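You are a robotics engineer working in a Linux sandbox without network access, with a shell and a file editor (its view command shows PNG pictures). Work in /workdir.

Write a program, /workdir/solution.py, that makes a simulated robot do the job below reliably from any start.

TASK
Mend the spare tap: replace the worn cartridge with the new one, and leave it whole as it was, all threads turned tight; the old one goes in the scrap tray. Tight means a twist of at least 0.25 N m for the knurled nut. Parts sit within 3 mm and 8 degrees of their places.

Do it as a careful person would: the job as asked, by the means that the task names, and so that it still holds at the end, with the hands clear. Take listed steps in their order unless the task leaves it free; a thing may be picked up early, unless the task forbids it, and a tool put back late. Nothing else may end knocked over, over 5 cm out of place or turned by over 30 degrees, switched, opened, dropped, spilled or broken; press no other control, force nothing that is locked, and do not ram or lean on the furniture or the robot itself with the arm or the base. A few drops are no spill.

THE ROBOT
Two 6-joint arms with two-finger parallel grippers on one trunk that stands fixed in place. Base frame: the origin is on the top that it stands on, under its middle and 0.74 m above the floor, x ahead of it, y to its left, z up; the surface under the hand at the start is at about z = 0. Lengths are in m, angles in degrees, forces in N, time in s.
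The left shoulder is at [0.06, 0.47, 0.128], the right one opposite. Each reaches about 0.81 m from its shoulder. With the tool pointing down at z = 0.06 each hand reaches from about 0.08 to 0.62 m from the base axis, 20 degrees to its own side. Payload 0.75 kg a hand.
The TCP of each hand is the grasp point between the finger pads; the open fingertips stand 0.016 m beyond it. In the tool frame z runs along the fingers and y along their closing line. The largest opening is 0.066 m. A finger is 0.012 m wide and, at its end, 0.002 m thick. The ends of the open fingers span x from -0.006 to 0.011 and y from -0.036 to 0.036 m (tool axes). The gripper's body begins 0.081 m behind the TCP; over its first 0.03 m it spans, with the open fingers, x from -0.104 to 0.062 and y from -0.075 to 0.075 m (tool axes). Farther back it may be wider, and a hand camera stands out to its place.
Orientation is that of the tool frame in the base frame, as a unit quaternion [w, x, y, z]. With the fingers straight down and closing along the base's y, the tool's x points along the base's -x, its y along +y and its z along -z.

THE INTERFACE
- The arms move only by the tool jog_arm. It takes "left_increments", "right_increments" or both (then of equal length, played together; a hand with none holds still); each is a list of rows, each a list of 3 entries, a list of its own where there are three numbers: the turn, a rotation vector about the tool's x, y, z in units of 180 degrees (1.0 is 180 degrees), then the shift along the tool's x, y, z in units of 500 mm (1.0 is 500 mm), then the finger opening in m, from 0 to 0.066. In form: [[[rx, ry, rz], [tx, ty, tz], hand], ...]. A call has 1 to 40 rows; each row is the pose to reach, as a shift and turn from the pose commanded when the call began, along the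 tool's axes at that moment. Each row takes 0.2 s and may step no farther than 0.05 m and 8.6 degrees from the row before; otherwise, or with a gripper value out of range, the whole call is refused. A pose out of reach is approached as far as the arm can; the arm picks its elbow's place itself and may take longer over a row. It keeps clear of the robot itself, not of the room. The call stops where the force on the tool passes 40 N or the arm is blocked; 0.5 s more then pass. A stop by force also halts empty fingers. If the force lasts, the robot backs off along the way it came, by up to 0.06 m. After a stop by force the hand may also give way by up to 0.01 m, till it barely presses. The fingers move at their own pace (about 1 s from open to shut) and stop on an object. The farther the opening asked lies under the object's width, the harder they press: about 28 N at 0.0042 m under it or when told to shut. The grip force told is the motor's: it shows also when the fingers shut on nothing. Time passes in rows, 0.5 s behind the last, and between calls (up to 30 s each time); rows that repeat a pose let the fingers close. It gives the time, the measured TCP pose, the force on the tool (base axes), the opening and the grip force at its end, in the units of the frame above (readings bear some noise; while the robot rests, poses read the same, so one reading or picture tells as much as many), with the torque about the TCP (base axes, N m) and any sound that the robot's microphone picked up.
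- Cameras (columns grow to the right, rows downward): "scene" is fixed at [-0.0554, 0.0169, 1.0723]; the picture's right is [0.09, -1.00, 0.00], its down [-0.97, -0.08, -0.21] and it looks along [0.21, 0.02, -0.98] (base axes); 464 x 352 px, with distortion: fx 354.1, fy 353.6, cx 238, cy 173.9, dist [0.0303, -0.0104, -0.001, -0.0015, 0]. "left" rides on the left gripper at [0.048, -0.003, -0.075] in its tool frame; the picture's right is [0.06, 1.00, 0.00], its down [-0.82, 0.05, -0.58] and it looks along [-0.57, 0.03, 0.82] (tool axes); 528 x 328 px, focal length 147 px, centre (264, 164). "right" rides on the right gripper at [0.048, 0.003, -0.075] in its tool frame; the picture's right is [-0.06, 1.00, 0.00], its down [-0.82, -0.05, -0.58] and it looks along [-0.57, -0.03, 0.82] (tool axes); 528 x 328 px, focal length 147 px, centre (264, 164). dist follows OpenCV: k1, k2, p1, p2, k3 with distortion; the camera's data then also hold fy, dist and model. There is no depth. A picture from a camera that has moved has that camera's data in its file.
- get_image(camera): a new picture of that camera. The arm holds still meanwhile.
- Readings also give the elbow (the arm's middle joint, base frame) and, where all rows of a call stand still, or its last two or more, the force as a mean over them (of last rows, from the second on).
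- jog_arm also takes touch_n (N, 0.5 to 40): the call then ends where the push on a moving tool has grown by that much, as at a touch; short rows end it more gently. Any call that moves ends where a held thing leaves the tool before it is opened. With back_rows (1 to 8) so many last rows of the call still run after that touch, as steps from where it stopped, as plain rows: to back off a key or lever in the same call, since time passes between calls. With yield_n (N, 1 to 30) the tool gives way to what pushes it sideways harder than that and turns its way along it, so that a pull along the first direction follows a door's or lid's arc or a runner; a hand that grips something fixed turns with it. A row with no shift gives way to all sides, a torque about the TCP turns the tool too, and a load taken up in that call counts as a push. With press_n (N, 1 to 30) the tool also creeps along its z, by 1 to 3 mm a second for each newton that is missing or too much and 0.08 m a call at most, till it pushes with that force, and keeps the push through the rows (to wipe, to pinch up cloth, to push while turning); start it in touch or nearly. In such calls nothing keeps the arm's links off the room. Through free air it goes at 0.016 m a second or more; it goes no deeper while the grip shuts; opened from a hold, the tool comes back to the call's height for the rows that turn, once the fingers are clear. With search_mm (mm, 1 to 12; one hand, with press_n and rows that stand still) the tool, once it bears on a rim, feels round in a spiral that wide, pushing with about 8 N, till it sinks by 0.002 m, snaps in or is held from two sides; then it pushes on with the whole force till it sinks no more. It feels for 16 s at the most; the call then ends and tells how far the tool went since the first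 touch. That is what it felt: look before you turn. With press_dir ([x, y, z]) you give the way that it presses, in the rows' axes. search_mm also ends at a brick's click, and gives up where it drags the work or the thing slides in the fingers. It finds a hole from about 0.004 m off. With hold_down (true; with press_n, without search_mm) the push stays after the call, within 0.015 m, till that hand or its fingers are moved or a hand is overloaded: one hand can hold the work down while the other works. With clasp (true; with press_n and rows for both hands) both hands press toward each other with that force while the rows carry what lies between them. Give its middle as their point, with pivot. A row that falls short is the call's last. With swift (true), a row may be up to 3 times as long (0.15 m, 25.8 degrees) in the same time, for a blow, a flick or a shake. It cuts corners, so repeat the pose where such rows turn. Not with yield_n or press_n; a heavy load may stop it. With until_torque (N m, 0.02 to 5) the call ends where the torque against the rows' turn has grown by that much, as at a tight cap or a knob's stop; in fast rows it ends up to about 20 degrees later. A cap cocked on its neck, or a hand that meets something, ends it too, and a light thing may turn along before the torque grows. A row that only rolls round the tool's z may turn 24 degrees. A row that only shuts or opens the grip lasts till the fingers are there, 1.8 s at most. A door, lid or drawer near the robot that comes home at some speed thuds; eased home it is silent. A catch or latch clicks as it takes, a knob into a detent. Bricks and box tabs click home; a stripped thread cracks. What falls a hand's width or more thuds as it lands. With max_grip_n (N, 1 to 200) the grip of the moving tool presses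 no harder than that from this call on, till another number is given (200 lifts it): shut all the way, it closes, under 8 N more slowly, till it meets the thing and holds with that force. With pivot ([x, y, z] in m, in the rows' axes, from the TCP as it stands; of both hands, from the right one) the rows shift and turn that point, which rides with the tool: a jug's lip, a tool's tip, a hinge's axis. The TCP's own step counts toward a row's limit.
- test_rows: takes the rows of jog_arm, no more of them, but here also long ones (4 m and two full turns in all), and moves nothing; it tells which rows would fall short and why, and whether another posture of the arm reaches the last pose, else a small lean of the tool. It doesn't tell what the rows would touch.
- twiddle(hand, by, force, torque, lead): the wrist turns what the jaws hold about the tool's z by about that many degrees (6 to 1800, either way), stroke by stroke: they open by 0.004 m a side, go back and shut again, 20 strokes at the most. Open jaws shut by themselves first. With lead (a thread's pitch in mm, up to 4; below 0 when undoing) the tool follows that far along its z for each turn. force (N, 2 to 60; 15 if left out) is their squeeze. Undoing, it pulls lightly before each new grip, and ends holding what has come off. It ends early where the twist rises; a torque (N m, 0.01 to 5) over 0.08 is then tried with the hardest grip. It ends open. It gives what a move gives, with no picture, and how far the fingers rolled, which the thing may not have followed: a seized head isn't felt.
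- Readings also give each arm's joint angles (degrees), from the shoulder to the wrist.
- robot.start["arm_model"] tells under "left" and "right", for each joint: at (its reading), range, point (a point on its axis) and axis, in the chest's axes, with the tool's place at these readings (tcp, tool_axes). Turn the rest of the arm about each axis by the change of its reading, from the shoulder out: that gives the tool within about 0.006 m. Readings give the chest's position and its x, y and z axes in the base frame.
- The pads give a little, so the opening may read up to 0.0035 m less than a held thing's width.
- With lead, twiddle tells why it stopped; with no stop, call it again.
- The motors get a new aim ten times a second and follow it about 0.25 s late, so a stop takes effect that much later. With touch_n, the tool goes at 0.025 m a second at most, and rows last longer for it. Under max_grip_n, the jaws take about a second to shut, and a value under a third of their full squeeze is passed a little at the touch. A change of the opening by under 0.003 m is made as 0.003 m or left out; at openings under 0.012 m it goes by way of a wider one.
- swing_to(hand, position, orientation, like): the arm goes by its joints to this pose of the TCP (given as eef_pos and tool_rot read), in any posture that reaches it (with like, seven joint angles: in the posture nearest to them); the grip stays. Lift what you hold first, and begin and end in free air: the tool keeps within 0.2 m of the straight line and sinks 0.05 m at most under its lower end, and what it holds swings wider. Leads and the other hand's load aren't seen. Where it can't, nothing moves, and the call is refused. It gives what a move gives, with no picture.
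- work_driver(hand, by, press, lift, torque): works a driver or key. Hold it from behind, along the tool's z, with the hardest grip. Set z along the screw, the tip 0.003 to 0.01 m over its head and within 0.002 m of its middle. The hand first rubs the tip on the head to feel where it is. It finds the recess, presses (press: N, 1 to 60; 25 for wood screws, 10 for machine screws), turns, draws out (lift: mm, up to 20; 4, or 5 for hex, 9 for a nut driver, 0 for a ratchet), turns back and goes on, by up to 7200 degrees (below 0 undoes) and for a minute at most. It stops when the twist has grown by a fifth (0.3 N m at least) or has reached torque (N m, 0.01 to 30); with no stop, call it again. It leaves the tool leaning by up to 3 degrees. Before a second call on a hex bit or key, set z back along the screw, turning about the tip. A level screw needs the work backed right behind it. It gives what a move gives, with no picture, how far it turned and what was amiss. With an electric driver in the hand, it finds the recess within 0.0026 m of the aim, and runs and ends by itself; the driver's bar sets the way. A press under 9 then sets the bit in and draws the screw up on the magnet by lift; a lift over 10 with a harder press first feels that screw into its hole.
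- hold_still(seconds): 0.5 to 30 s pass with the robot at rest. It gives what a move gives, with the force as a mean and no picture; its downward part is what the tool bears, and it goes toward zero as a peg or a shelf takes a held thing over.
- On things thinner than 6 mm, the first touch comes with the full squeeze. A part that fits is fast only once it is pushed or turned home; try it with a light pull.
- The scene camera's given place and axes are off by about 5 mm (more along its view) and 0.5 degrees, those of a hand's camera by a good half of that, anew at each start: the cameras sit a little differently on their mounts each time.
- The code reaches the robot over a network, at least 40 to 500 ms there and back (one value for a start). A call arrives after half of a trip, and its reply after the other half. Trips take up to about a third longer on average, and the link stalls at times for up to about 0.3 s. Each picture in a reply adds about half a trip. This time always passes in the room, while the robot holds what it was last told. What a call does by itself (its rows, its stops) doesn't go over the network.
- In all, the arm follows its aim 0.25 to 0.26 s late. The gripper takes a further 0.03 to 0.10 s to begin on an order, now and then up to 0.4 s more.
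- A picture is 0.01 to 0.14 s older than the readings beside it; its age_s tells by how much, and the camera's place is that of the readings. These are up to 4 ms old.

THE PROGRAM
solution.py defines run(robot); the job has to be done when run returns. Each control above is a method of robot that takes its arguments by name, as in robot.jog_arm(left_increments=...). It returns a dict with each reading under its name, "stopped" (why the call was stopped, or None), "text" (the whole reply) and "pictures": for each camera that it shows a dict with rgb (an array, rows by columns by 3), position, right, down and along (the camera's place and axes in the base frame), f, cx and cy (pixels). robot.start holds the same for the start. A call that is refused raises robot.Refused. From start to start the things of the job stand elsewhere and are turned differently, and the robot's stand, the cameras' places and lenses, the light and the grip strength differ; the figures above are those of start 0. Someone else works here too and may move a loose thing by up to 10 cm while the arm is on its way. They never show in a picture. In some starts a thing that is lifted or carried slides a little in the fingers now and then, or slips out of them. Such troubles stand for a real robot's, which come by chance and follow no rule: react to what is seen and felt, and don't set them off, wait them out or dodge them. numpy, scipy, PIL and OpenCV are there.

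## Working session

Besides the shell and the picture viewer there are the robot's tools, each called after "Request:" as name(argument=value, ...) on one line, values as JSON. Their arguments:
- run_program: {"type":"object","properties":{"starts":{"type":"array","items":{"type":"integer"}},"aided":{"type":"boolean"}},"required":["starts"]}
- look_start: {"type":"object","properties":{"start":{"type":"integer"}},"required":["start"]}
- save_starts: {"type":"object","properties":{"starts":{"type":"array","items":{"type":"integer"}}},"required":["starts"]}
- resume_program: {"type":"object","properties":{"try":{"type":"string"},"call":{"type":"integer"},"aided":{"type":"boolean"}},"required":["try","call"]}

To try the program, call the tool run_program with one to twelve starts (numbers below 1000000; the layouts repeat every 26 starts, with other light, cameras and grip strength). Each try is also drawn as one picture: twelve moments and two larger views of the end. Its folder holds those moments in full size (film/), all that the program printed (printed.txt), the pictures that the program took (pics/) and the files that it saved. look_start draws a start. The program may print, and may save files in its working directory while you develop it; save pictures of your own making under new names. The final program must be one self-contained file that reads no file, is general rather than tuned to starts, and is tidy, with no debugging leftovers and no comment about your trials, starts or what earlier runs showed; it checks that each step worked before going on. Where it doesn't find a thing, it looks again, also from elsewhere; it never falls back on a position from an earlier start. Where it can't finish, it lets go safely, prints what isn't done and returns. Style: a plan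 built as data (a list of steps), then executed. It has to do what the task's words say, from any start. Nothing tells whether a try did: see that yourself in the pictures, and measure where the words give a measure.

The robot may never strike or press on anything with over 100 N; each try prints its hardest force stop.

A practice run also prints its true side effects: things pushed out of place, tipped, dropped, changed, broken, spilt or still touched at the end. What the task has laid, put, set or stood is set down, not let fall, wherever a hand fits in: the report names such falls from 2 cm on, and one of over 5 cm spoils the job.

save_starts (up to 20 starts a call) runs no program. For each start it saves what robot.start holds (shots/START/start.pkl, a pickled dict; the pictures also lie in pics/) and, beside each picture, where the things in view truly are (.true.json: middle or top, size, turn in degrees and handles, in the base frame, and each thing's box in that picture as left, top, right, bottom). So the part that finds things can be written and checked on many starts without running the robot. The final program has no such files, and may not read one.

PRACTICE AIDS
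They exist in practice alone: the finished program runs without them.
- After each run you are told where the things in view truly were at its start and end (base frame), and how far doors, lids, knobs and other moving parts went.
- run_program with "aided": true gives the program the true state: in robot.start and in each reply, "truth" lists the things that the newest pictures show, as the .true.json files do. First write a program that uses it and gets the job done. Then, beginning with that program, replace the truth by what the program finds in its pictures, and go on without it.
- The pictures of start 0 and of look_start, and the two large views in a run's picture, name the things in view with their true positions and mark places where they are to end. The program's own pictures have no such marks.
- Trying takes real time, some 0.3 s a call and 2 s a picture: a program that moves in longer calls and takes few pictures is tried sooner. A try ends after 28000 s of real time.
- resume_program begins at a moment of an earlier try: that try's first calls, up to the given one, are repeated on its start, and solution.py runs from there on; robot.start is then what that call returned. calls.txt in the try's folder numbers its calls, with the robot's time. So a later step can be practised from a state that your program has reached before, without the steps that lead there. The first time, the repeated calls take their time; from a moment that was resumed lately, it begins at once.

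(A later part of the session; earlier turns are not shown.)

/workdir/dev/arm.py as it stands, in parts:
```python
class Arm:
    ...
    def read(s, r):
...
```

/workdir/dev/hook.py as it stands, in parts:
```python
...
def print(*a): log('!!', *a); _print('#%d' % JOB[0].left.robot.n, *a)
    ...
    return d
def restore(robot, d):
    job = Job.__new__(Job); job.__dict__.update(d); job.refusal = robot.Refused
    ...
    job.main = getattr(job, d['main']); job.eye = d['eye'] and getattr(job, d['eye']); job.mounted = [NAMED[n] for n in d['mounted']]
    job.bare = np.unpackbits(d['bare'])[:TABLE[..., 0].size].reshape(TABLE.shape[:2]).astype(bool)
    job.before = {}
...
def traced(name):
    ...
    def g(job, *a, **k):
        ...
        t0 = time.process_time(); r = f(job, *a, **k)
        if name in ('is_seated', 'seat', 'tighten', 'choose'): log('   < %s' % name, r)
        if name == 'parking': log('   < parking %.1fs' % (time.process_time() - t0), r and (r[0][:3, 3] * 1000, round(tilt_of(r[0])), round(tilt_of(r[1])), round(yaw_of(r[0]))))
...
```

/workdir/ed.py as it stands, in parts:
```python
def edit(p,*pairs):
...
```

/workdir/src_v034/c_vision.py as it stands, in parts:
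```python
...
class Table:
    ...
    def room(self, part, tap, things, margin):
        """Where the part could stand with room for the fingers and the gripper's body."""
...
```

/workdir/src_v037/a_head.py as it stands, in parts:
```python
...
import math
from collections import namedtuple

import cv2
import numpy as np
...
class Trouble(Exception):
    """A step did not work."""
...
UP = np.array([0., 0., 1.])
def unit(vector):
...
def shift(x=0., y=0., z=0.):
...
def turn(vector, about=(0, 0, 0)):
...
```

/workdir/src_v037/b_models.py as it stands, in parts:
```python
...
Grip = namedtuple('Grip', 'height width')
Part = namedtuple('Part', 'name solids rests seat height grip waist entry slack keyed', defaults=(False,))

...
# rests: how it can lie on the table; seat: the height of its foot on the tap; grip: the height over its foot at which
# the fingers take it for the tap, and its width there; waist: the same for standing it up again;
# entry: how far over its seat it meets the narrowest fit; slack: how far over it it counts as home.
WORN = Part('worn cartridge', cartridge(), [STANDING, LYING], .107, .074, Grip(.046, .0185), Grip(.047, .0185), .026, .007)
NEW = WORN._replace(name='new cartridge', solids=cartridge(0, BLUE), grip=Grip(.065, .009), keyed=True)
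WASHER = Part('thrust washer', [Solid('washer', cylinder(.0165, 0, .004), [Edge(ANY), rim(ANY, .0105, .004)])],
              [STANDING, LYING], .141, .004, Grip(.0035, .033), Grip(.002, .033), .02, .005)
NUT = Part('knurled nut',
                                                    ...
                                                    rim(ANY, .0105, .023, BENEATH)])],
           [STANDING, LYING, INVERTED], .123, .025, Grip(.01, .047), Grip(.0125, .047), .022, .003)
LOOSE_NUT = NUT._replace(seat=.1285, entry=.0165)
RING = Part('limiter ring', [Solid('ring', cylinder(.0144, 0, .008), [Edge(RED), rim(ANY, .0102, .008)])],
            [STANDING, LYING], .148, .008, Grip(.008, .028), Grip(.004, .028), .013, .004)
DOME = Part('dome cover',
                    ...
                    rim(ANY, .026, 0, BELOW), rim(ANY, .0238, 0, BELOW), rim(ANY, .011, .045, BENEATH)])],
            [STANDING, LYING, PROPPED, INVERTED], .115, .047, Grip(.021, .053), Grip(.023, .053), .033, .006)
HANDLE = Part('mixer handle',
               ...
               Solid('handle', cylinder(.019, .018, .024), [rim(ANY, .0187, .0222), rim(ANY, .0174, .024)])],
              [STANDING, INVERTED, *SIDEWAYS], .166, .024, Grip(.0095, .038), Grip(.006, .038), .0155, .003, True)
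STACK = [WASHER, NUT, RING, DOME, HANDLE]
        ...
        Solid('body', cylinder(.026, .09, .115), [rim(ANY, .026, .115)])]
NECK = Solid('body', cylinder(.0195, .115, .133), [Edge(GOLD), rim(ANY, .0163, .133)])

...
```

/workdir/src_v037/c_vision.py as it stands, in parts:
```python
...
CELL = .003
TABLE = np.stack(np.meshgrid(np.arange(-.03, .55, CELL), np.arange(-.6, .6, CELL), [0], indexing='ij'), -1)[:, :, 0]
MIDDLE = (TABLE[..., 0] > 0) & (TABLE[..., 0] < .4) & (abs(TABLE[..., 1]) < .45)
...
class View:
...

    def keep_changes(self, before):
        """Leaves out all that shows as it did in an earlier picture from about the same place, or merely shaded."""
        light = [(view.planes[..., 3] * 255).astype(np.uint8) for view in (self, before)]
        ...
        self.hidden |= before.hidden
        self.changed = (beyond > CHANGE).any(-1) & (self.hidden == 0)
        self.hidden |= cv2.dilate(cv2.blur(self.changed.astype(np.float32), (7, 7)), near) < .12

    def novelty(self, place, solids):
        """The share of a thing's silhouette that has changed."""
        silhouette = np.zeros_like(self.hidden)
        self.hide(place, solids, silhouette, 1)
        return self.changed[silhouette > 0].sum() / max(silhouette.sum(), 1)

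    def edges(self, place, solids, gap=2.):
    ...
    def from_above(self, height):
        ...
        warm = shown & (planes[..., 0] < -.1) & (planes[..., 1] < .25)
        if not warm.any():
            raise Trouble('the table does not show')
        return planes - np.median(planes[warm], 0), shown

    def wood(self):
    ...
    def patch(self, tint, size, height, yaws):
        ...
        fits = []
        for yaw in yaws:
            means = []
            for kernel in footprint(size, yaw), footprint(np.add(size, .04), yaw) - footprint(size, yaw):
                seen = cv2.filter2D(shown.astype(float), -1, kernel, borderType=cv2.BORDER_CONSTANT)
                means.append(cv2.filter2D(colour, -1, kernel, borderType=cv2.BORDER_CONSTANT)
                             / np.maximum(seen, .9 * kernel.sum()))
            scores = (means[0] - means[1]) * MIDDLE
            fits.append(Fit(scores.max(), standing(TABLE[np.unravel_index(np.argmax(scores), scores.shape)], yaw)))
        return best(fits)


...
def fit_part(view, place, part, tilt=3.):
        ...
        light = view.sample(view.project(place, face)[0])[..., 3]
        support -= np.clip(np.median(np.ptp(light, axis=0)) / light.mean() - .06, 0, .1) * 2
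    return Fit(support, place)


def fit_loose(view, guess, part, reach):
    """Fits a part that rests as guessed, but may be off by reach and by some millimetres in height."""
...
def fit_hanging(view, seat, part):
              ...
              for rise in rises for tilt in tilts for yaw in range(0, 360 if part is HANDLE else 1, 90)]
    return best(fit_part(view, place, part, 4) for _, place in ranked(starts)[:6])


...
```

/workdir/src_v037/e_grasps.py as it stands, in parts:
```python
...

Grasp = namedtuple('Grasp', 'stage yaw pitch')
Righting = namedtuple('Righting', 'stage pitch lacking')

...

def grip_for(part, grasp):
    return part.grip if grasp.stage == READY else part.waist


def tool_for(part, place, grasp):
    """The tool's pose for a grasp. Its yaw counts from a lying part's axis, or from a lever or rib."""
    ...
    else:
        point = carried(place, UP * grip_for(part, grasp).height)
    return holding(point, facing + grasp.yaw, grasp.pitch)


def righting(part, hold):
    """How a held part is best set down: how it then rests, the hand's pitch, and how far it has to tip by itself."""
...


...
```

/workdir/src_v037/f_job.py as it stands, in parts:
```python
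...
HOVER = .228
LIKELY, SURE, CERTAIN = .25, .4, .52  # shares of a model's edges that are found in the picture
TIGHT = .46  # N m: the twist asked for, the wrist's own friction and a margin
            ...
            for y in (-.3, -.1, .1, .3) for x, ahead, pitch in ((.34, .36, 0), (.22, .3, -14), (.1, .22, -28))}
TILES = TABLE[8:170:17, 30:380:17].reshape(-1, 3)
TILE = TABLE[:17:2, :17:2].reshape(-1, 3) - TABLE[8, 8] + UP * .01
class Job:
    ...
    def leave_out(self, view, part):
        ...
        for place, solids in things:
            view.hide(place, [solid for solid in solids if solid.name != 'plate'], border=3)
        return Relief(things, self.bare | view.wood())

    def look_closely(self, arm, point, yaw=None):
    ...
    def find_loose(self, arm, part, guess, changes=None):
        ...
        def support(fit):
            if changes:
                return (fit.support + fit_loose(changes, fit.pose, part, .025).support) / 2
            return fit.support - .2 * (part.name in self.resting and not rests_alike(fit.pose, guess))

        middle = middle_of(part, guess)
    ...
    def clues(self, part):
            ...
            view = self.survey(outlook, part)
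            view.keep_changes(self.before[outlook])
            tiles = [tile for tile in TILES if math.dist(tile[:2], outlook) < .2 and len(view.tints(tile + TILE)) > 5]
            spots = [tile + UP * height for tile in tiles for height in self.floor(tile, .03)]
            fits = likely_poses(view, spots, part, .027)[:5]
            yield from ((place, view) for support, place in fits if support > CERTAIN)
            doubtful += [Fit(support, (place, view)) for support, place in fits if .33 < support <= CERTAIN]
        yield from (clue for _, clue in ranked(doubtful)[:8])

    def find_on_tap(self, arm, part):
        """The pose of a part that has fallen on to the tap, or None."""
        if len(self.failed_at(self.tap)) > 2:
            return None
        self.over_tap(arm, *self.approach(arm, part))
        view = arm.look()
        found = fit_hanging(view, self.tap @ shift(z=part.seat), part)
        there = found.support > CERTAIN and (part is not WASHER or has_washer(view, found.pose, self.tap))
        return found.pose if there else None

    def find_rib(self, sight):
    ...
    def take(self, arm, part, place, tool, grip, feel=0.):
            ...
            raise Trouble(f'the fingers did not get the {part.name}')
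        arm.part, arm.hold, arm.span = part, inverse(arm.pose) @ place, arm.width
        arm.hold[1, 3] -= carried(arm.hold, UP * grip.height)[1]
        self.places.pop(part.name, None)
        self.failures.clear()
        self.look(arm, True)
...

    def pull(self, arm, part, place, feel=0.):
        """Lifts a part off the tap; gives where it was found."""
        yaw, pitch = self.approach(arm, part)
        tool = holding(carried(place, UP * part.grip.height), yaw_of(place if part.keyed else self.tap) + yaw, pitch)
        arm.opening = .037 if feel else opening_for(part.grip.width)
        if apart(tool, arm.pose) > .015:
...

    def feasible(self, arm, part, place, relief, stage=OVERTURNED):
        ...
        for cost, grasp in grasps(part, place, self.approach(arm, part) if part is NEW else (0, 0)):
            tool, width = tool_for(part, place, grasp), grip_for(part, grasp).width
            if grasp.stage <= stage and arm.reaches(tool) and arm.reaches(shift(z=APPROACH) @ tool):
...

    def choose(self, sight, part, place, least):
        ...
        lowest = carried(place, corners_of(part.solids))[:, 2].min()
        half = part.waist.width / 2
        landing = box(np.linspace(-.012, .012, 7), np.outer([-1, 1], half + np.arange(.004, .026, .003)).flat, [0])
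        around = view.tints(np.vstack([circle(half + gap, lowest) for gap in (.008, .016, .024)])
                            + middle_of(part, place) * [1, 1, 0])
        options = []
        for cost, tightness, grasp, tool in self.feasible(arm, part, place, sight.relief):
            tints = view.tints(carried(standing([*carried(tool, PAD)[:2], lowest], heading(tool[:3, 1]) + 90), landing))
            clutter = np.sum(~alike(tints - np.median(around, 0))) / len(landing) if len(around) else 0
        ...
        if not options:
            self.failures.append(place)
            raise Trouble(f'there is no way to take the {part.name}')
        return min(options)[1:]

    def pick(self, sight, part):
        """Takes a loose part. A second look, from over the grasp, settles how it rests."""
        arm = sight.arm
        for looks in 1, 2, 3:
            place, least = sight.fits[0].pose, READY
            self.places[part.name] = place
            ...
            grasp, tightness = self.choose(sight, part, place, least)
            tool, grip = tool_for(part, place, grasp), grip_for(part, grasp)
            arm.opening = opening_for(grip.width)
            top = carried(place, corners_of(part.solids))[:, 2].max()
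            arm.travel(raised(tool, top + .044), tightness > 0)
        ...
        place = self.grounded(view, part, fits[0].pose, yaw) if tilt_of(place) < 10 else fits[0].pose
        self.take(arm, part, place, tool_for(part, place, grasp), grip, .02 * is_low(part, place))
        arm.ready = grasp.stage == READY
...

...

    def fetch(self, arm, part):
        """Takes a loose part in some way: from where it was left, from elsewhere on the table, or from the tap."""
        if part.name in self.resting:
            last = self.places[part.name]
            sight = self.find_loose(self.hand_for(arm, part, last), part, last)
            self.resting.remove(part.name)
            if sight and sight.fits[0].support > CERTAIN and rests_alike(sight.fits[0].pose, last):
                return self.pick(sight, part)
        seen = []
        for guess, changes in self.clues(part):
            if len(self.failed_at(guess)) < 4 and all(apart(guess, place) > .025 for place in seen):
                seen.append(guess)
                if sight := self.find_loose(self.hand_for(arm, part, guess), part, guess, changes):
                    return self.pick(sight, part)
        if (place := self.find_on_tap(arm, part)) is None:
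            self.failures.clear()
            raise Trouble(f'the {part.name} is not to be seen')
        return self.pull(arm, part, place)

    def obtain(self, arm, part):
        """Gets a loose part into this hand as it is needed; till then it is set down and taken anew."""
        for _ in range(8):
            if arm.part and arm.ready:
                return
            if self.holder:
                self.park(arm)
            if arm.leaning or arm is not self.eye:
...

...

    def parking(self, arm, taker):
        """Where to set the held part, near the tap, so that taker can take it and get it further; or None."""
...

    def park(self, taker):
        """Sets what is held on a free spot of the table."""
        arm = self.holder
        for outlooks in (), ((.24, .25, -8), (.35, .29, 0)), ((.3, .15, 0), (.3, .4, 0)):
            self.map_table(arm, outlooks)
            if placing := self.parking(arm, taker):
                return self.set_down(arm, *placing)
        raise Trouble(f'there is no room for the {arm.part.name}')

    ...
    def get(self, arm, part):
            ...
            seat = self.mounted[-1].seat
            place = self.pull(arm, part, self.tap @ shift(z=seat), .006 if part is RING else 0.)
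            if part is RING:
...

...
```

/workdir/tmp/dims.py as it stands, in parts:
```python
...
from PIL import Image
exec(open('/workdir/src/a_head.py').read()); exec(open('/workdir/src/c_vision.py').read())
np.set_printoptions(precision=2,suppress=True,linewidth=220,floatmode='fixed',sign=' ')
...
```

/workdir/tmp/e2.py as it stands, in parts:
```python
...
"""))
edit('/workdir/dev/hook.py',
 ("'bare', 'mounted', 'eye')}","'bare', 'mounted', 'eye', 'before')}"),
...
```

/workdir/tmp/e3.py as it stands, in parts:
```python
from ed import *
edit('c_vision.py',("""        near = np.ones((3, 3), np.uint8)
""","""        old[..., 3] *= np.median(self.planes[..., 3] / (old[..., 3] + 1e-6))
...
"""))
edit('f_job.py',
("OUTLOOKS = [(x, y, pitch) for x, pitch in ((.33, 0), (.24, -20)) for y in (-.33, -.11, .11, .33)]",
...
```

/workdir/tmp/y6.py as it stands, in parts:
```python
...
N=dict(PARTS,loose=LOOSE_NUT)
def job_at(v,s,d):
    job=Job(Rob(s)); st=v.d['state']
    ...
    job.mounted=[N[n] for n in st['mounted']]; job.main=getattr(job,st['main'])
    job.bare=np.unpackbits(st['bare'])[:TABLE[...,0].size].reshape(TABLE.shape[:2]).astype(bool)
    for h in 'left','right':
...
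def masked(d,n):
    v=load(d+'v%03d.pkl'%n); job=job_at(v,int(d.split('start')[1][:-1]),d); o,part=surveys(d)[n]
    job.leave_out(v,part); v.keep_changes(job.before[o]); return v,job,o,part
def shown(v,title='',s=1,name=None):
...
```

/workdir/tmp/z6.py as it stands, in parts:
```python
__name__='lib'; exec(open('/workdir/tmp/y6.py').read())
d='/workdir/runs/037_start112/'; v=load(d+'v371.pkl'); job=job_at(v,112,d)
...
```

```bash
cd /workdir; ./lg 037_start115 washer 476 499 | cut -c1-170; grep -A22 "> take .* thrust washer" runs/037_start109/log.txt | tail -22 | cut -c1-150 | sed 's/  */ /g' | grep -v look
```

```text
 #476 look washer [424, -354, 2] y-94.0 t0
 likely thrust washer 1 spots 0.0s: 0.98 [425.2 -356.5 2.4] t1
 < find_loose 0.98 [425.2 -356.5 2.4] t1
 > pick thrust washer
 > choose thrust washer
 < choose (Grasp(stage=0, yaw=0, pitch=0), 0)
 #477 642s r [427.5 -353.6 124.6] yaw -0.1 lean [-0.0 0.3] F [0.2, 1.1, 0.5] Tz -0.02 w 52.9 g 0.0
 #478 644s r [424.1 -356.1 50.6] yaw 0.5 lean [0.2 -0.0] F [1.4, 0.6, 1.6] Tz -0.03 w 52.9 g 0.0
 #479 look washer [424, -354, 2] y-94.0 t0
 fit_loose 0.92 [424.9 -354.4 -0.7] yaw 0.5 lean [0.5 -0.4]
 > take right thrust washer
 #480 645s r [426.7 -356.8 40.3] yaw 0.2 lean [0.1 0.1] F [0.2, 0.6, 2.5] Tz 0.01 w 52.9 g 0.1
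 #481 646s r [427.6 -356.5 32.5] yaw 0.1 lean [0.1 0.1] F [0.5, 0.2, 1.9] Tz 0.01 w 52.9 g 0.0
 #482 647s r [426.7 -355.5 29.8] yaw -0.0 lean [-0.1 -0.2] F [0.7, 0.0, 1.5] Tz 0.02 w 52.9 g 0.1
 #483 648s r [427.2 -355.5 26.5] yaw 0.0 lean [-0.0 -0.4] F [-0.4, 1.1, 1.4] Tz 0.01 w 52.9 g 0.1
 #484 649s r [426.7 -352.6 23.4] yaw -0.0 lean [-0.8 -0.6] F [-0.6, -0.1, 1.5] Tz 0.0 w 52.9 g 0.1
 #485 650s r [426.5 -353.2 21.5] yaw 0.1 lean [-0.7 -0.7] F [0.1, 0.1, 1.8] Tz -0.03 w 52.9 g 0.1
 #486 651s r [427.4 -353.5 17.7] yaw -0.0 lean [-0.6 -0.7] F [0.5, 1.2, 2.7] Tz -0.04 w 52.9 g 0.1
 #487 652s r [427.2 -353.7 16.7] yaw -0.2 lean [-0.2 -0.6] F [0.4, 0.3, 5.4] Tz -0.05 w 52.9 g 0.0
 #488 653s r [427.1 -353.6 16.6] yaw -0.1 lean [-0.0 -0.6] F [-0.4, 0.0, 12.3] Tz -0.07 w 52.9 g 0.1
 #489 654s r [427.1 -353.6 16.6] yaw -0.1 lean [-0.0 -0.6] F [-2.2, 0.3, 11.5] Tz -0.06 w 52.9 g 0.0
 #490 655s r [427.1 -353.6 16.6] yaw -0.1 lean [-0.0 -0.6] F [-1.1, 2.0, 8.3] Tz -0.06 w 52.9 g 0.2
 #491 656s r [426.3 -354.5 16.6] yaw 0.3 lean [-0.0 -0.8] F [-1.8, 0.0, 0.6] Tz -0.01 w 52.9 g 0.1
 #492 658s r [426.1 -355.5 16.4] yaw 0.1 lean [0.1 -0.9] F [0.4, 0.3, 0.8] Tz 0.06 w 0.0 g 17.6
 #493 659s r [425.6 -349.4 16.6] yaw 0.6 lean [-0.2 -0.6] F [0.3, 3.4, 4.3] Tz 0.01 w 52.1 g 0.0
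 #494 660s r [424.0 -356.8 16.7] yaw -0.1 lean [0.2 -1.6] F [-0.9, -0.5, -1.6] Tz -0.03 w 52.7 g 0.0
 #495 661s r [423.3 -353.7 20.3] yaw -0.1 lean [0.6 -2.3] F [0.2, 1.0, -2.3] Tz -0.02 w 52.7 g 0.1
 #496 662s r [423.9 -351.1 25.3] yaw -0.2 lean [0.6 -2.5] F [0.0, -0.4, -3.6] Tz 0.02 w 52.7 g 0.0
 #497 663s r [425.1 -349.1 32.4] yaw -0.2 lean [0.7 -2.5] F [0.6, 0.5, -2.4] Tz 0.01 w 52.7 g 0.1
 #498 664s r [425.8 -348.6 40.2] yaw -0.1 lean [0.6 -2.4] F [0.1, 0.2, -2.8] Tz 0.0 w 52.7 g 0.1
 #499 666s r [425.5 -349.0 66.2] yaw 0.5 lean [-0.0 -0.8] F [1.2, 0.1, -2.8] Tz 0.01 w 52.7 g 0.1
!! put on the thrust washer: the fingers did not get the thrust washer
 > obtain right thrust washer
 > fetch right thrust washer
 > survey thrust washer
 #570 662s l [294.6 381.4 38.4] yaw 0.1 lean [-0.1 0.1] F [-0.1, 0.6, 3.0] Tz 0.04 w 52.9 g 0.1 
 #571 662s l [294.2 380.2 35.1] yaw -0.1 lean [ 0.2 -0.0] F [1.2, -1.0, 1.8] Tz -0.02 w 52.9 g 0.1 
 #572 663s l [294.2 379.6 31.8] yaw -0.0 lean [ 0.4 -0.0] F [0.7, -0.3, 2.2] Tz -0.02 w 52.9 g 0.1 
 #573 664s l [293.1 379.8 29.0] yaw 0.1 lean [ 0.4 -0.0] F [-0.4, -0.2, 1.8] Tz -0.01 w 52.9 g 0.2 
 #574 665s l [293.6 379.7 25.6] yaw -0.0 lean [ 0.3 -0.3] F [0.0, 0.1, 1.9] Tz -0.01 w 52.9 g 0.2 
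 #575 666s l [293.2 379.0 22.9] yaw 0.1 lean [ 0.3 -0.2] F [0.5, 0.3, 2.1] Tz -0.03 w 52.9 g 0.0 
 #576 666s l [293.8 378.9 20.0] yaw -0.0 lean [ 0.4 -0.3] F [0.0, -0.8, 1.1] Tz 0.06 w 52.9 g 0.0 
 #577 667s l [293.2 378.8 17.1] yaw -0.0 lean [ 0.4 -0.3] F [0.0, -0.5, 2.6] Tz 0.05 w 52.9 g 0.0 
 #578 668s l [293.3 378.7 16.9] yaw 0.3 lean [ 0.4 -0.2] F [-6.5, 0.9, 19.9] Tz 0.19 w 52.9 g 0.9 
 #579 669s l [293.3 378.9 16.9] yaw 0.3 lean [ 0.4 -0.2] F [-1.4, -0.4, 9.9] Tz 0.11 w 52.9 g 0.1 
 #580 669s l [293.2 378.9 16.9] yaw 0.1 lean [ 0.4 -0.3] F [-0.6, -1.4, 3.5] Tz 0.01 w 52.5 g 0.0 
 #581 670s l [293.2 380.7 16.9] yaw -0.1 lean [-0.0 -0.4] F [-0.2, 0.4, 0.7] Tz -0.02 w 31.8 g 33.4 
 fit_held 0.73 [-0.5 0.2 17.1] yaw -5.7 lean [ -9.2 -179.5]
 #583 672s l [289.3 382.7 61.7] yaw 0.1 lean [-0.3 -1.2] F [0.5, -0.8, -2.7] Tz 0.0 w 31.8 g 33.3 
 > aim left thrust washer
 #584 676s l [236.3 30.4 242.5] yaw 7.1 lean [-0.1 0.5] F [-2.0, 6.4, -2.6] Tz -0.01 w 31.8 g 33.0 
 #585 677s l [237.6 27.5 227.3] yaw 7.7 lean [-0.2 0.0] F [1.9, -2.5, 1.4] Tz 0.02 w 31.8 g 33.5 
 fit_held 0.78 [-0.4 0.5 17.1] yaw -19.8 lean [ -31.2 -177.1]
 #587 678s l [237.8 27.9 208.8] yaw 7.8 lean [-1.0 -0.4] F [1.9, -5.1, 1.1] Tz -0.01 w 31.8 g 32.9 
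 #588 679s l [236.8 28.3 204.6] yaw 7.8 lean [-1.1 -0.7] F [2.0, -6.0, 1.4] Tz 0.01 w 31.8 g 32.7 
```

```bash
cd /workdir; export OMP_NUM_THREADS=1 OPENBLAS_NUM_THREADS=1; cat > tmp/e1.py <<'E'
from ed import *
edit('b_models.py',
("grip waist entry slack keyed'","grip waists entry slack keyed'"),
("# the fingers take it for the tap, and its width there; waist: the same for standing it up again;","# the fingers take it for the tap, and its width there; waists: the same for standing it up again, the best first;"),
("WORN = Part('worn cartridge', cartridge(), [STANDING, LYING], .107, .074, Grip(.046, .0185), Grip(.047, .0185), .026, .007)",
 "WORN = Part('worn cartridge', cartridge(), [STANDING, LYING], .107, .074, Grip(.046, .0185),\n            [Grip(.047, .0185), Grip(.019, .031), Grip(.067, .009)], .026, .007)"),
("Grip(.002, .033), .02","[Grip(.002, .033)], .02"),
("Grip(.0125, .047)","[Grip(.0125, .047)]"),("Grip(.004, .028)","[Grip(.004, .028)]"),("Grip(.023, .053)","[Grip(.023, .053)]"),("Grip(.006, .038)","[Grip(.006, .038)]"))
edit('c_vision.py',
("np.arange(-.03, .55, CELL), np.arange(-.6, .6, CELL)","np.arange(-.03, .67, CELL), np.arange(-.66, .66, CELL)"),
('''        if not warm.any():
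            raise Trouble('the table does not show')
        return planes - np.median(planes[warm], 0), shown
''','''        return (planes - np.median(planes[warm], 0), shown) if warm.any() else (planes, warm)
'''),
('''    def keep_changes(self, before):
        """Leaves out all that shows as it did in an earlier picture from about the same place, or merely shaded."""''',
'''    def keep_changes(self, before, blue=False):
        """Leaves out all that shows as in an earlier picture from about the same place, shaded or not; maybe but blue."""'''),
("        self.changed = (beyond > CHANGE).any(-1) & (self.hidden == 0)","        self.changed = ((beyond > CHANGE).any(-1) | blue & (self.planes[..., 0] > .3)) & (self.hidden == 0)"),
('''    def novelty(self, place, solids):
        """The share of a thing's silhouette that has changed."""
        silhouette = np.zeros_like(self.hidden)
        self.hide(place, solids, silhouette, 1)
        return self.changed[silhouette > 0].sum() / max(silhouette.sum(), 1)
''','''    def novelty(self, place, solids):
        """How new a thing there is to the picture: 1 where a good part of its silhouette has changed."""
        silhouette = np.zeros_like(self.hidden)
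        self.hide(place, solids, silhouette, 1)
        return min(self.changed[silhouette > 0].sum() / (.3 * silhouette.sum() + 1), 1)
'''),
('''        support -= np.clip(np.median(np.ptp(light, axis=0)) / light.mean() - .06, 0, .1) * 2
''','''        support -= np.clip(np.median(np.ptp(light, axis=0)) / light.mean() - .06, 0, .1) * 2
    if part is WASHER:  # it is grey
        tints = view.sample(view.project(place, circle(.0135, WASHER.height / 2))[0])[:, :3]
        support *= min(.5 + np.mean((abs(tints) < [.15, .09, .09]).all(1)), 1)
'''),
('''    return best(fit_part(view, place, part, 4) for _, place in ranked(starts)[:6])
''','''    hanging = best(fit_part(view, place, part, 4) for _, place in ranked(starts)[:6])
    seated = fit_part(view, seat, part, 1)
    return Fit(hanging.support, seat) if seated.support > hanging.support - .1 and not part.keyed else hanging
'''))
edit('e_grasps.py',
("'stage yaw pitch')\nRighting","'stage yaw pitch grip')\nRighting"),
('''def grip_for(part, grasp):
    return part.grip if grasp.stage == READY else part.waist


''',''),
("grip_for(part, grasp).height","grasp.grip.height"),
('''    for yaw in yaws:
        for pitch in {*PITCHES, usual[1]}:
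            hold = inverse(tool_for(part, place, Grasp(UPRIGHT, yaw, pitch))) @ place
            stage, _, lacking = righting(part, hold)
            if part is HANDLE and tilt > 45 and hold[2, 2] < -.2:  # a finger would come down on the lever
                continue
            if part is WORN or tilt < 10 and pitch == usual[1] and (yaw == usual[0] or not part.keyed):
                stage = READY
            options.append((70 * stage + abs(lacking) + abs(pitch) / 3 + abs(yaw) / 15, Grasp(stage, yaw, pitch)))
''','''    for yaw, pitch, waist in product(yaws, {*PITCHES, usual[1]}, part.waists if is_lying(place) else part.waists[:1]):
        grasp = Grasp(READY, yaw, pitch, waist)
        hold = inverse(tool_for(part, place, grasp)) @ place
        stage, _, lacking = righting(part, hold)
        if part is HANDLE and tilt > 45 and hold[2, 2] < -.2:  # a finger would come down on the lever
            continue
        if tilt < 10 and pitch == usual[1] and (yaw == usual[0] or not part.keyed):
            grasp = grasp._replace(grip=part.grip)
        elif part is not WORN:
            grasp = grasp._replace(stage=stage)
        options.append((70 * grasp.stage + abs(lacking) + abs(pitch) / 3 + abs(yaw) / 15 + 20 * part.waists.index(waist), grasp))
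'''))
edit('a_head.py',("from collections import namedtuple\n","from collections import namedtuple\nfrom itertools import islice, product\n"))
edit('f_job.py',
("LIKELY, SURE, CERTAIN = .25, .4, .52","LIKELY, SURE, CERTAIN, CLEAR = .25, .4, .52, .6"),
("TILES = TABLE[8:170:17, 30:380:17].reshape(-1, 3)","TILES = TABLE[8:205:17, 24:420:17].reshape(-1, 3)"),
('''            view.hide(place, [solid for solid in solids if solid.name != 'plate'], border=3)
''','''            view.hide(place, [solid for solid in solids if solid.name != 'plate'], border=3)
        view.hide(things[1][0], PLATE_EDGES, border=3)
'''),
('''            if changes:
                return (fit.support + fit_loose(changes, fit.pose, part, .025).support) / 2
''','''            if changes:
                other = fit_loose(changes, fit.pose, part, .025)
                return (fit.support + other.support * changes.novelty(other.pose, part.solids)) / 2
'''),
('''            view.keep_changes(self.before[outlook])
            tiles = [tile for tile in TILES if math.dist(tile[:2], outlook) < .2 and len(view.tints(tile + TILE)) > 5]
''','''            view.keep_changes(self.before[outlook], part is NEW)
            tiles = [tile for tile in TILES if math.dist(tile[:2], outlook) < .28 and len(view.tints(tile + TILE)) > 3]
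'''),
('''            fits = likely_poses(view, spots, part, .027)[:5]
            yield from ((place, view) for support, place in fits if support > CERTAIN)
            doubtful += [Fit(support, (place, view)) for support, place in fits if .33 < support <= CERTAIN]
        yield from (clue for _, clue in ranked(doubtful)[:8])
''','''            fits = ranked(Fit(support * view.novelty(place, part.solids), place)
                          for support, place in likely_poses(view, spots, part, .027))[:5]
            yield from ((place, view) for support, place in fits if support > CERTAIN)
            doubtful += [Fit(support, (place, view)) for support, place in fits if LIKELY < support <= CERTAIN]
        yield from (clue for _, clue in ranked(doubtful)[:12])
'''),
('''    def find_on_tap(self, arm, part):
        """The pose of a part that has fallen on to the tap, or None."""
        if len(self.failed_at(self.tap)) > 2:
            return None
        self.over_tap(arm, *self.approach(arm, part))
        view = arm.look()
        found = fit_hanging(view, self.tap @ shift(z=part.seat), part)
        there = found.support > CERTAIN and (part is not WASHER or has_washer(view, found.pose, self.tap))
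        return found.pose if there else None
''','''    def take_hanging(self, arm, part, least, tries):
        """Takes a part from the tap if it seems to have fallen on to it; tells whether it has."""
        if len(self.failed_at(self.tap)) >= tries:
            return False
        self.over_tap(arm, *self.approach(arm, part))
        view = arm.look()
        support, place = fit_hanging(view, self.tap @ shift(z=part.seat), part)
        if support < least or part is WASHER and not has_washer(view, place, self.tap):
            return False
        self.pull(arm, part, place)
        return True
'''),
('''        arm.part, arm.hold, arm.span = part, inverse(arm.pose) @ place, arm.width
        arm.hold[1, 3] -= carried(arm.hold, UP * grip.height)[1]
        self.places.pop(part.name, None)
''','''        arm.part, arm.hold, arm.span = part, pinched(inverse(arm.pose) @ place, grip), arm.width
        self.places.pop(part.name, None)
        self.resting.discard(part.name)
'''),
('''    def pull(self, arm, part, place, feel=0.):
        """Lifts a part off the tap; gives where it was found."""
        yaw, pitch = self.approach(arm, part)
        tool = holding(carried(place, UP * part.grip.height), yaw_of(place if part.keyed else self.tap) + yaw, pitch)
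''','''    def pull(self, arm, part, place):
        """Lifts a part off the tap; gives where it was found. A thin part that hangs high is gripped deep."""
        yaw, pitch = self.approach(arm, part)
        feel = .006 * (part is RING)
        deeper = np.clip((place - self.tap)[2, 3] - part.seat, 0, .004) * (part.height < .01)
        tool = holding(carried(place, UP * part.grip.height) - UP * deeper, yaw_of(place if part.keyed else self.tap) + yaw, pitch)
'''),
("self.pull(arm, part, self.tap @ shift(z=seat), .006 if part is RING else 0.)","self.pull(arm, part, self.tap @ shift(z=seat))"),
("tool, width = tool_for(part, place, grasp), grip_for(part, grasp).width","tool, width = tool_for(part, place, grasp), grasp.grip.width"),
('''        half = part.waist.width / 2
        landing = box(np.linspace(-.012, .012, 7), np.outer([-1, 1], half + np.arange(.004, .026, .003)).flat, [0])
        around = view.tints(np.vstack([circle(half + gap, lowest) for gap in (.008, .016, .024)])
''','''        around = view.tints(np.vstack([circle(part.waists[0].width / 2 + gap, lowest) for gap in (.008, .016, .024)])
'''),
('''            tints = view.tints(carried(standing([*carried''','''            across = np.outer([-1, 1], grasp.grip.width / 2 + np.arange(.004, .026, .003))
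            landing = box(np.linspace(-.012, .012, 7), across.flat, [0])
            tints = view.tints(carried(standing([*carried'''),
('''        arm = sight.arm
        for looks in 1, 2, 3:''','''        arm = sight.arm
        self.clear(self.other(arm))
        for looks in 1, 2, 3:'''),
('''            tool, grip = tool_for(part, place, grasp), grip_for(part, grasp)
            arm.opening = opening_for(grip.width)
''','''            tool, arm.opening = tool_for(part, place, grasp), opening_for(grasp.grip.width)
'''),
("tool_for(part, place, grasp), grip, .02","tool_for(part, place, grasp), grasp.grip, .02"),
("            self.failures.append(place)\n            raise Trouble(f'there is no way","            self.failures += [place] * 2\n            raise Trouble(f'there is no way"),
)
between('f_job.py','    def fetch(','    def obtain(','''    def fetch(self, arm, part):
        """Takes a loose part in some way: from where it was left, from the tap, or from elsewhere on the table."""
        last = self.places[part.name]
        if part.name in self.resting and len(self.failed_at(last)) < 3:
            sight = self.find_loose(self.hand_for(arm, part, last), part, last)
            if sight and sight.fits[0].support > CERTAIN and rests_alike(sight.fits[0].pose, last):
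                return self.pick(sight, part)
        self.resting.discard(part.name)
        if apart(last, self.tap) < .1 and self.take_hanging(arm, part, CLEAR, 1):
            return None
        seen, sights = [], []
        for guess, changes in self.clues(part):
            if len(self.failed_at(guess)) < 4 and all(apart(guess, place) > .025 for place in seen):
                seen.append(guess)
                if sight := self.find_loose(self.hand_for(arm, part, guess), part, guess, changes):
                    sights.append(sight)
                    if sight.fits[0].support > CLEAR:
                        return self.pick(sight, part)
        if self.take_hanging(arm, part, CERTAIN, 3):
            return None
        if not sights:
            self.failures.clear()
            raise Trouble(f'the {part.name} is not to be seen')
        return self.pick(max(sights, key=lambda sight: sight.fits[0].support), part)

''')
between('f_job.py','    def parking(','    def park(','''    def free_places(self, arm, spots, relief, tightness):
        """The ways in which the held part can be set on these spots: its pose as it leaves the fingers, and at rest."""
        for place, rest in placings(arm.part, arm.hold):
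            tips = carried(place @ inverse(arm.hold), blades(opening_for(arm.span)))
            outline = np.vstack([carried(rest, corners_of(arm.part.solids)), tips[tips[:, 2] < .04]])
            free = (shift(*spot) for spot in spots if relief.room[shadow(outline + spot) > 0].min() > .008 - .004 * tightness)
            ways = ((there @ place, there @ rest) for there in free if self.can_set(arm, there @ place, relief, tightness))
            yield from islice(ways, 0, 120, 1)

    def parking(self, arm, taker):
        """Where to set the held part, near the tap, so that taker can take it and get it further; or None."""
        part, relief = arm.part, Relief(self.things(), self.bare)
        stage, radius = righting(part, arm.hold).stage - (taker is arm), part.waists[0].width / 2
        out, offset = np.linalg.norm((TABLE - arm.shoulder)[..., :2], axis=-1), TABLE - self.tap[:3, 3]
        away = np.linalg.norm(offset, axis=-1)
        handy = (out > .25) & (out < (.5 if taker is arm else .6)) & (TABLE[..., 0] < .46) & (abs(TABLE[..., 1]) < .43)
        handy &= (away > .135) & (relief.room > max(radius, .015)) & (np.indices(away.shape) % 2 == 0).all(0)
        cramped, behind = np.clip(radius + .03 - relief.room, 0, None), np.clip(-.03 - offset[..., 0], 0, None)
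        spots = TABLE[handy][np.argsort((away + 8 * cramped + 2 * behind)[handy])]
        for tightness in range(3):
            for place, rest in self.free_places(arm, spots, relief, tightness):
                if any(way[1] <= tightness for way in self.feasible(taker, part, rest, relief, stage)):
                    return place, rest
        return None

''')
edit('e_grasps.py',('''def righting(part, hold):''','''def pinched(hold, grip):
    """A part's pose in the tool once the fingers have brought its axis into the plane between them."""
    middle, axis = carried(hold, UP * grip.height), hold[:3, 2]
    return shift(y=-middle[1]) @ turn(np.degrees(np.cross(axis, unit(axis * [1, 0, 1]))), middle) @ hold


def righting(part, hold):'''))
edit('b_models.py',('''NECK = Solid(''','''PLATE_EDGES = [Solid('edge', np.array(ends)) for ends in combinations(BODY[0].corners, 2) if np.sum(ends[0] != ends[1]) == 1]
NECK = Solid('''))
edit('a_head.py',("import islice, product","import combinations, islice, product"))
E
python3 -c "exec(open('tmp/e1.py').read())"; grep -n "waist\b\|grip_for\|find_on_tap" src/*.py dev/hook.py; cat tmp/w1.py
```

```text
src/d_arm.py:73:        if self.part and self.reply[f'{self.side}_grip_force'] < 5:
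src/e_grasps.py:71:    for yaw, pitch, waist in product(yaws, {*PITCHES, usual[1]}, part.waists if is_lying(place) else part.waists[:1]):
src/e_grasps.py:72:        grasp = Grasp(READY, yaw, pitch, waist)
src/e_grasps.py:81:        options.append((70 * grasp.stage + abs(lacking) + abs(pitch) / 3 + abs(yaw) / 15 + 20 * part.waists.index(waist), grasp))
dev/hook.py:24:    log('  #%d %.0fs %s%s' % (a.robot.n, L['clock'], h[0], tag), P[:3, 3] * 1000, 'yaw %.1f' % yaw_of(P @ inverse(pointing_down())), 'lean', lean_of(P @ turn([180, 0, 0]))[:2], 'F', L[h + '_force'], 'Tz', L[h + '_ft_torque'][2], 'w %.1f' % (L[h + '_width'] * 1000), 'g', L[h + '_grip_force'], a.robot.kw or '', extra or '')
dev/hook.py:85:for _n in 'see_tap survey find_on_tap find_loose take pull release set_down park parking choose pick fetch obtain aim seat is_seated tighten'.split(): traced(_n)
exec(open('/workdir/tmp/off.py').read())
import re
def leaflet_truth(s):
    S=start_truth(s); L=[p for k,p in S.items() if 'leaflet' in k][0]
    y=(yaw_of(L)+90)%180-90
    return standing(L[:3,3],y)@shift(-.0965)
class Rob:
    Refused=KeyError
    def __init__(s,n): s.start=pickle.load(open('/workdir/shots/%d/start.pkl'%(n%26),'rb'))
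def mkjob(d):
    s=int(d.split('start')[1]); job=Job(Rob(s)); log=open(d+'/log.txt').read()
    m=re.search(r'== step (\d+) at call (\d+): look for room[^\n]*\n(.*?)(== step|> see_tap)',log,re.S)
    ns=[int(x) for x in re.findall(r'#(\d+) look',m.group(3))][:2]
    for n in ns:
        v=load(d+'/v%03d.pkl'%n); job.tap=v.d['state']['tap']; job.main=getattr(job,v.d['state']['main'])
        v.hide(job.tap,tap_model(job.mounted)); job.bare|=v.wood()
    job.leaflet=leaflet_truth(s); job.s=s
    return job
def dirs():
    seen={}
    for d in sorted(glob.glob('/workdir/runs/03[034]_*')): seen[int(d.split('start')[1])%26]=d
    return [seen[k] for k in sorted(seen)]
if __name__=='__main__':
  ims=[]
  for d in dirs():
    job=mkjob(d); arm=job.main; out=[]; t0=time.time()
    for part in HANDLE,DOME,RING,NUT,WASHER:
        place=job.tap@shift(z=part.seat); tool=holding(carried(place,UP*part.grip.height),yaw_of(job.tap))
        arm.part,arm.hold,arm.span=part,inverse(tool)@place,part.grip.width-.001; job.mounted.pop()
        r=job.parking(arm,arm)
        if r is None: out.append('NONE'); continue
        job.places[part.name]=r[1]
        T=Relief(job.things(part),job.bare).tightness(*arm.outlines(r[0]@inverse(arm.hold),opening_for(arm.span)))
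        out.append('%s y%.0f T%d'%(np.round(r[1][:2,3]*1000).astype(int),yaw_of(r[0]),T))
    # can each be re-taken in the reverse order
    for part in WASHER,NUT,RING,DOME,HANDLE:
        if part.name not in job.places: continue
        rel=Relief(job.things(part),job.bare); F=[(c+(0,12,60,150)[t],t,g) for c,t,g,_ in job.feasible(arm,part,job.places[part.name],rel)]
        out.append('%d/%d'%(min(F)[2].stage,min(F)[1]) if F else 'NO')
    print(job.s%26,arm.side[0],np.round(job.tap[:2,3]*1000).astype(int),' | '.join(out),'%.1fs'%(time.time()-t0),flush=True)
    im=np.dstack([job.bare*120]*3).astype(np.uint8)
    for P,solids in job.things():
        for so in placed(P,solids): im[shadow(so.corners)>0]=(255,160,0)
    im=np.ascontiguousarray(im[::-1,::-1][:,40:360]); cv2.putText(im,str(job.s%26),(3,14),0,.5,(0,255,255),1); ims.append(im)
  grid(ims,5)
```

```bash
cd /workdir; export OMP_NUM_THREADS=1 OPENBLAS_NUM_THREADS=1; cat > tmp/e1.py <<'E'
from ed import *
edit('f_job.py',("islice(ways, 0, 120, 1)","islice(ways, 0, 60, 5)"),
('''                if any(way[1] <= tightness for way in self.feasible(taker, part, rest, relief, stage)):''',
'''                if not taker or any(way[1] <= tightness for way in self.feasible(taker, part, rest, relief, stage)):'''),
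('''        """Where to set the held part, near the tap, so that taker can take it and get it further; or None."""''',
'''        """Where to set the held part, near the tap, so that taker (if any) can take it and get it further; or None."""'''),
('''        for outlooks in (), ((.24, .25, -8), (.35, .29, 0)), ((.3, .15, 0), (.3, .4, 0)):
            self.map_table(arm, outlooks)
            if placing := self.parking(arm, taker):
''','''        for outlooks, hand in ((), taker), (((.3, .15, 0), (.35, .29, 0), (.3, .4, 0)), taker), ((), None):
            self.map_table(arm, outlooks)
            if placing := self.parking(arm, hand):
'''))
conv='''def unpack(b):
    b=np.unpackbits(b)
    if len(b)>90000: return b[:TABLE[...,0].size].reshape(TABLE.shape[:2]).astype(bool)
    out=np.zeros(TABLE.shape[:2],bool); out[:194,20:420]=b[:194*400].reshape(194,400); return out
'''
edit('/workdir/dev/hook.py',("np.unpackbits(d['bare'])[:TABLE[..., 0].size].reshape(TABLE.shape[:2]).astype(bool)","unpack(d['bare'])"),("def restore(",conv+"def restore("),("find_on_tap","take_hanging"),("('is_seated', 'seat',","('is_seated', 'take_hanging', 'seat',"))
edit('/workdir/tmp/y6.py',("np.unpackbits(st['bare'])[:TABLE[...,0].size].reshape(TABLE.shape[:2]).astype(bool)","unpack(st['bare'])"),("def job_at(",conv+"def job_at("),("v.keep_changes(job.before[o])","v.keep_changes(job.before[o],part is NEW)"))
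E
python3 -c "exec(open('tmp/e1.py').read())"; time python3 tmp/w1.py; python3 tmp/z6.py | grep "True True" | cut -c1-120
```

```text
0 r [255 -45] [ 294 -186] y0 T0 | [ 258 -258] y-0 T0 | [ 336 -234] y-0 T0 | [ 390 -282] y-0 T0 | [ 318 -306] y-0 T0 | 0/0 | 0/0 | 0/0 | 0/0 | 0/0 1.2s
1 r [234 -71] [ 318 -324] y-0 T0 | [ 306 -210] y-0 T0 | [ 372 -360] y-0 T0 | [ 306 -402] y-0 T0 | [ 432 -372] y-0 T0 | 0/0 | 0/0 | 0/0 | 0/0 | 0/0 1.3s
2 l [ 196    9] [ 264  138] y-0 T0 | [ 288  210] y-0 T0 | [ 294  282] y-0 T0 | [ 354  318] y-0 T0 | [ 294  360] y-0 T0 | 0/0 | 0/0 | 0/0 | 0/0 | 1/0 1.4s
3 r [226  -2] [ 276 -144] y-0 T0 | [ 276 -222] y0 T0 | [ 132 -102] y0 T0 | [ 324 -288] y0 T0 | [ 240 -294] y0 T0 | 0/0 | 0/0 | 0/0 | 0/0 | 0/1 1.1s
4 l [ 238   13] [ 342  234] y0 T0 | [ 294  138] y0 T0 | [ 288  294] y0 T0 | [ 402  282] y0 T0 | [ 342  330] y0 T0 | 0/0 | 0/0 | 0/0 | 0/0 | 0/0 1.2s
5 l [ 237   31] [ 342  306] y-0 T0 | [ 288  210] y-0 T0 | [ 294  366] y-0 T0 | [ 414  330] y-0 T0 | [ 360  378] y-0 T0 | 0/0 | 0/0 | 0/0 | 0/0 | 0/0 1.2s
6 r [191  -2] [ 306 -264] y0 T0 | [ 288 -114] y0 T0 | [ 276 -192] y0 T0 | [ 378 -276] y0 T0 | [ 270 -330] y0 T0 | 0/0 | 0/0 | 0/0 | 0/0 | 0/0 1.3s
7 r [235  -4] [ 258 -138] y0 T0 | [ 282 -210] y-0 T0 | [ 330 -264] y-0 T0 | [ 252 -294] y-0 T0 | [ 222 -204] y-0 T0 | 0/0 | 0/0 | 0/0 | 0/0 | 1/0 1.1s
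8 l [ 210   12] [ 282  144] y-0 T0 | [ 282  222] y0 T0 | [ 288  294] y0 T0 | [ 354  312] y0 T0 | [ 156  204] y0 T0 | 0/0 | 0/0 | 0/0 | 0/0 | 0/1 1.2s
9 r [230 -44] [ 342 -264] y-0 T0 | [ 294 -186] y0 T0 | [ 264 -324] y0 T0 | [ 330 -342] y0 T0 | [ 396 -312] y0 T0 | 0/0 | 0/0 | 0/0 | 0/0 | 0/0 1.2s
10 r [236 -12] [ 312 -252] y-0 T0 | [ 294 -168] y-0 T0 | [ 258 -312] y-0 T0 | [ 372 -294] y-0 T0 | [ 318 -342] y-0 T0 | 0/0 | 0/0 | 0/0 | 0/0 | 0/0 1.2s
13 r [230 -51] [ 306 -180] y0 T0 | [ 288 -258] y0 T0 | [ 354 -288] y0 T0 | [ 288 -342] y0 T0 | [ 408 -324] y0 T0 | 0/0 | 0/0 | 0/0 | 0/0 | 0/0 1.1s
14 r [227 -39] [ 276 -180] y0 T0 | [ 264 -258] y0 T0 | [ 336 -240] y0 T0 | [ 318 -318] y0 T0 | [ 384 -282] y0 T0 | 0/0 | 0/0 | 0/0 | 0/0 | 0/0 1.2s
15 r [218 -76] [ 324 -324] y0 T0 | [ 276 -204] y-0 T0 | [ 372 -366] y-0 T0 | [ 306 -402] y-0 T0 | [ 438 -372] y-0 T0 | 0/0 | 0/0 | 0/0 | 0/0 | 0/0 1.2s
16 l [ 245   16] [ 348  270] y0 T0 | [ 294  144] y-0 T0 | [ 288  330] y-0 T0 | [ 420  300] y-0 T0 | [ 354  336] y-0 T0 | 0/0 | 0/0 | 0/0 | 0/0 | 0/0 1.3s
17 r [200 -14] [ 288 -246] y0 T0 | [ 246 -174] y-0 T0 | [ 252 -306] y-0 T0 | [ 348 -288] y-0 T0 | [ 300 -348] y-0 T0 | 0/0 | 0/0 | 0/0 | 0/0 | 0/0 1.1s
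18 r [187 -33] [ 252 -162] y0 T0 | [ 258 -234] y-0 T0 | [ 264 -306] y-0 T0 | [ 318 -348] y-0 T0 | [ 390 -366] y-0 T0 | 0/0 | 0/0 | 0/0 | 0/0 | 1/0 1.2s
19 r [ 184 -126] [ 264 -252] y0 T0 | [ 306 -186] y-0 T0 | [258 -12] y-0 T0 | [ 276 -324] y-0 T0 | [ 348 -342] y-0 T0 | 0/0 | 0/0 | 0/0 | 0/0 | 0/1 1.3s
20 r [240 -27] [ 276 -168] y-0 T0 | [ 270 -246] y0 T0 | [ 330 -288] y0 T0 | [ 270 -330] y0 T0 | [ 372 -336] y0 T0 | 0/0 | 0/0 | 0/0 | 0/0 | 0/0 1.2s
21 l [ 247    8] [ 318  264] y0 T0 | [ 282  162] y0 T0 | [ 270  324] y0 T0 | [ 378  312] y0 T0 | [ 324  360] y0 T0 | 0/0 | 0/0 | 0/0 | 0/0 | 0/0 1.4s
22 r [239 -34] [ 264 -168] y0 T0 | [ 264 -246] y-0 T0 | [ 330 -282] y-0 T0 | [ 270 -330] y-0 T0 | [ 372 -330] y-0 T0 | 0/0 | 0/0 | 0/0 | 0/0 | 0/1 1.2s
23 l [ 257   30] [ 348  258] y0 T0 | [ 306  162] y-0 T0 | [ 300  318] y-0 T0 | [ 414  294] y-0 T0 | [ 360  342] y-0 T0 | 0/0 | 0/0 | 0/0 | 0/0 | 0/0 1.3s
24 r [257 -37] [ 300 -168] y-0 T0 | [ 276 -240] y0 T0 | [ 348 -252] y0 T0 | [ 300 -318] y0 T0 | [ 396 -294] y0 T0 | 0/0 | 0/0 | 0/0 | 0/0 | 0/0 1.2s
25 r [213 -35] [ 300 -246] y-0 T0 | [ 264 -186] y-0 T0 | [ 252 -306] y-0 T0 | [ 360 -288] y-0 T0 | [ 306 -336] y-0 T0 | 0/0 | 0/0 | 0/0 | 0/0 | 0/0 1.2s
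Grasp(stage=0, yaw=0, pitch=0, grip=Grip(height=0.047, width=0.0185)) True True 4 [array([[ 33.48, -20.87,  24.33]]), ar
Grasp(stage=0, yaw=0, pitch=-20, grip=Grip(height=0.047, width=0.0185)) True True 4 [array([[ 33.31, -17.68,  20.41]]), 
Grasp(stage=0, yaw=0, pitch=20, grip=Grip(height=0.047, width=0.0185)) True True 4 [array([[ 33.71, -25.20,  26.91]]), a
Grasp(stage=0, yaw=0, pitch=-35, grip=Grip(height=0.047, width=0.0185)) True True 4 [array([[ 33.24, -16.28,  16.89]]), 
Grasp(stage=0, yaw=0, pitch=0, grip=Grip(height=0.019, width=0.031)) True True 3 [array([], shape=(0, 3), dtype=float64)
Grasp(stage=0, yaw=0, pitch=-20, grip=Grip(height=0.019, width=0.031)) True True 4 [array([[ 26.12, -33.35,  35.04]]), a
Grasp(stage=0, yaw=0, pitch=20, grip=Grip(height=0.019, width=0.031)) True True 3 [array([], shape=(0, 3), dtype=float64
Grasp(stage=0, yaw=0, pitch=-35, grip=Grip(height=0.019, width=0.031)) True True 4 [array([[ 25.88, -28.63,  27.72]]), a
Grasp(stage=0, yaw=0, pitch=0, grip=Grip(height=0.067, width=0.009)) True True 4 [array([[42.68, -5.37,  6.26]]), array(
Grasp(stage=0, yaw=0, pitch=-20, grip=Grip(height=0.067, width=0.009)) True True 4 [array([[42.82, -8.03,  5.14]]), arra
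Grasp(stage=0, yaw=0, pitch=20, grip=Grip(height=0.067, width=0.009)) True True 4 [array([[42.57, -3.25,  8.22]]), array
real	0m32.067s
user	0m31.518s
sys	0m0.463s
```

```bash
cd /workdir; export OMP_NUM_THREADS=1 OPENBLAS_NUM_THREADS=1; cat > tmp/z7.py <<'E'
__name__='lib'; exec(open('/workdir/tmp/y6.py').read())
# smoke test of the new pieces on stored pictures
for d,n,part in (('037_start116',None,DOME),('037_start111',None,RING),('037_start108',None,RING),('037_start107',None,RING)):
    d='/workdir/runs/'+d+'/'; log=open(d+'log.txt').read()
    for m in re.finditer(r'> find_on_tap.*?#(\d+) look',log,re.S):
        n=int(m.group(1)); v=load(d+'v%03d.pkl'%n); tap=v.d['state']['tap']; t=next((t for t in v.d['truth'] if t['name']==part.name),None)
        f=fit_hanging(v,tap@shift(z=part.seat),part); s=fit_part(v,tap@shift(z=part.seat),part,1)
        print(d[-4:],n,'%.2f seat %.2f'%(f.support,s.support),middle_of(part,f.pose)*1000,round(tilt_of(f.pose)),t and (t['centre'],t.get('tilt')))
h=inverse(holding(np.array([0,0,.004])))@turn((12,7,0),(0,0,.004)); print(h,pinched(h,Grip(.004,.028)))
E
python3 tmp/z7.py; ./build.sh - 99 dev/x_drop2.py
```

```text
111/ 329 0.89 seat 0.82 [236.59  -2.93 152.84] 0 ([0.233, -0.004, 0.152], 0)
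111/ 731 0.83 seat 0.77 [236.59  -2.93 152.84] 0 ([0.233, -0.004, 0.152], 0)
108/ 238 0.77 seat 0.59 [ 232.16   21.12  166.50] 28 ([0.232, 0.014, 0.158], 24)
107/ 250 0.81 seat 0.45 [226.00  -3.79 166.47] 27 ([0.229, -0.012, 0.158], 22)
107/ 688 0.55 seat 0.31 [222.32  -4.34 154.33] 13 ([0.365, -0.306, 0.004], 0)
107/ 872 0.60 seat 0.32 [222.28  -4.06 154.64] 6 ([0.365, -0.306, 0.004], 0)
[[-0.99 -0.01 -0.12  0.00]
 [ 0.01  0.98 -0.21  0.00]
 [ 0.12 -0.21 -0.97  0.01]
 [ 0.00  0.00  0.00  1.00]] [[-0.99  0.01 -0.12  0.00]
 [ 0.01  1.00 -0.00  0.00]
 [ 0.12 -0.00 -0.99  0.01]
 [ 0.00  0.00  0.00  1.00]]
```

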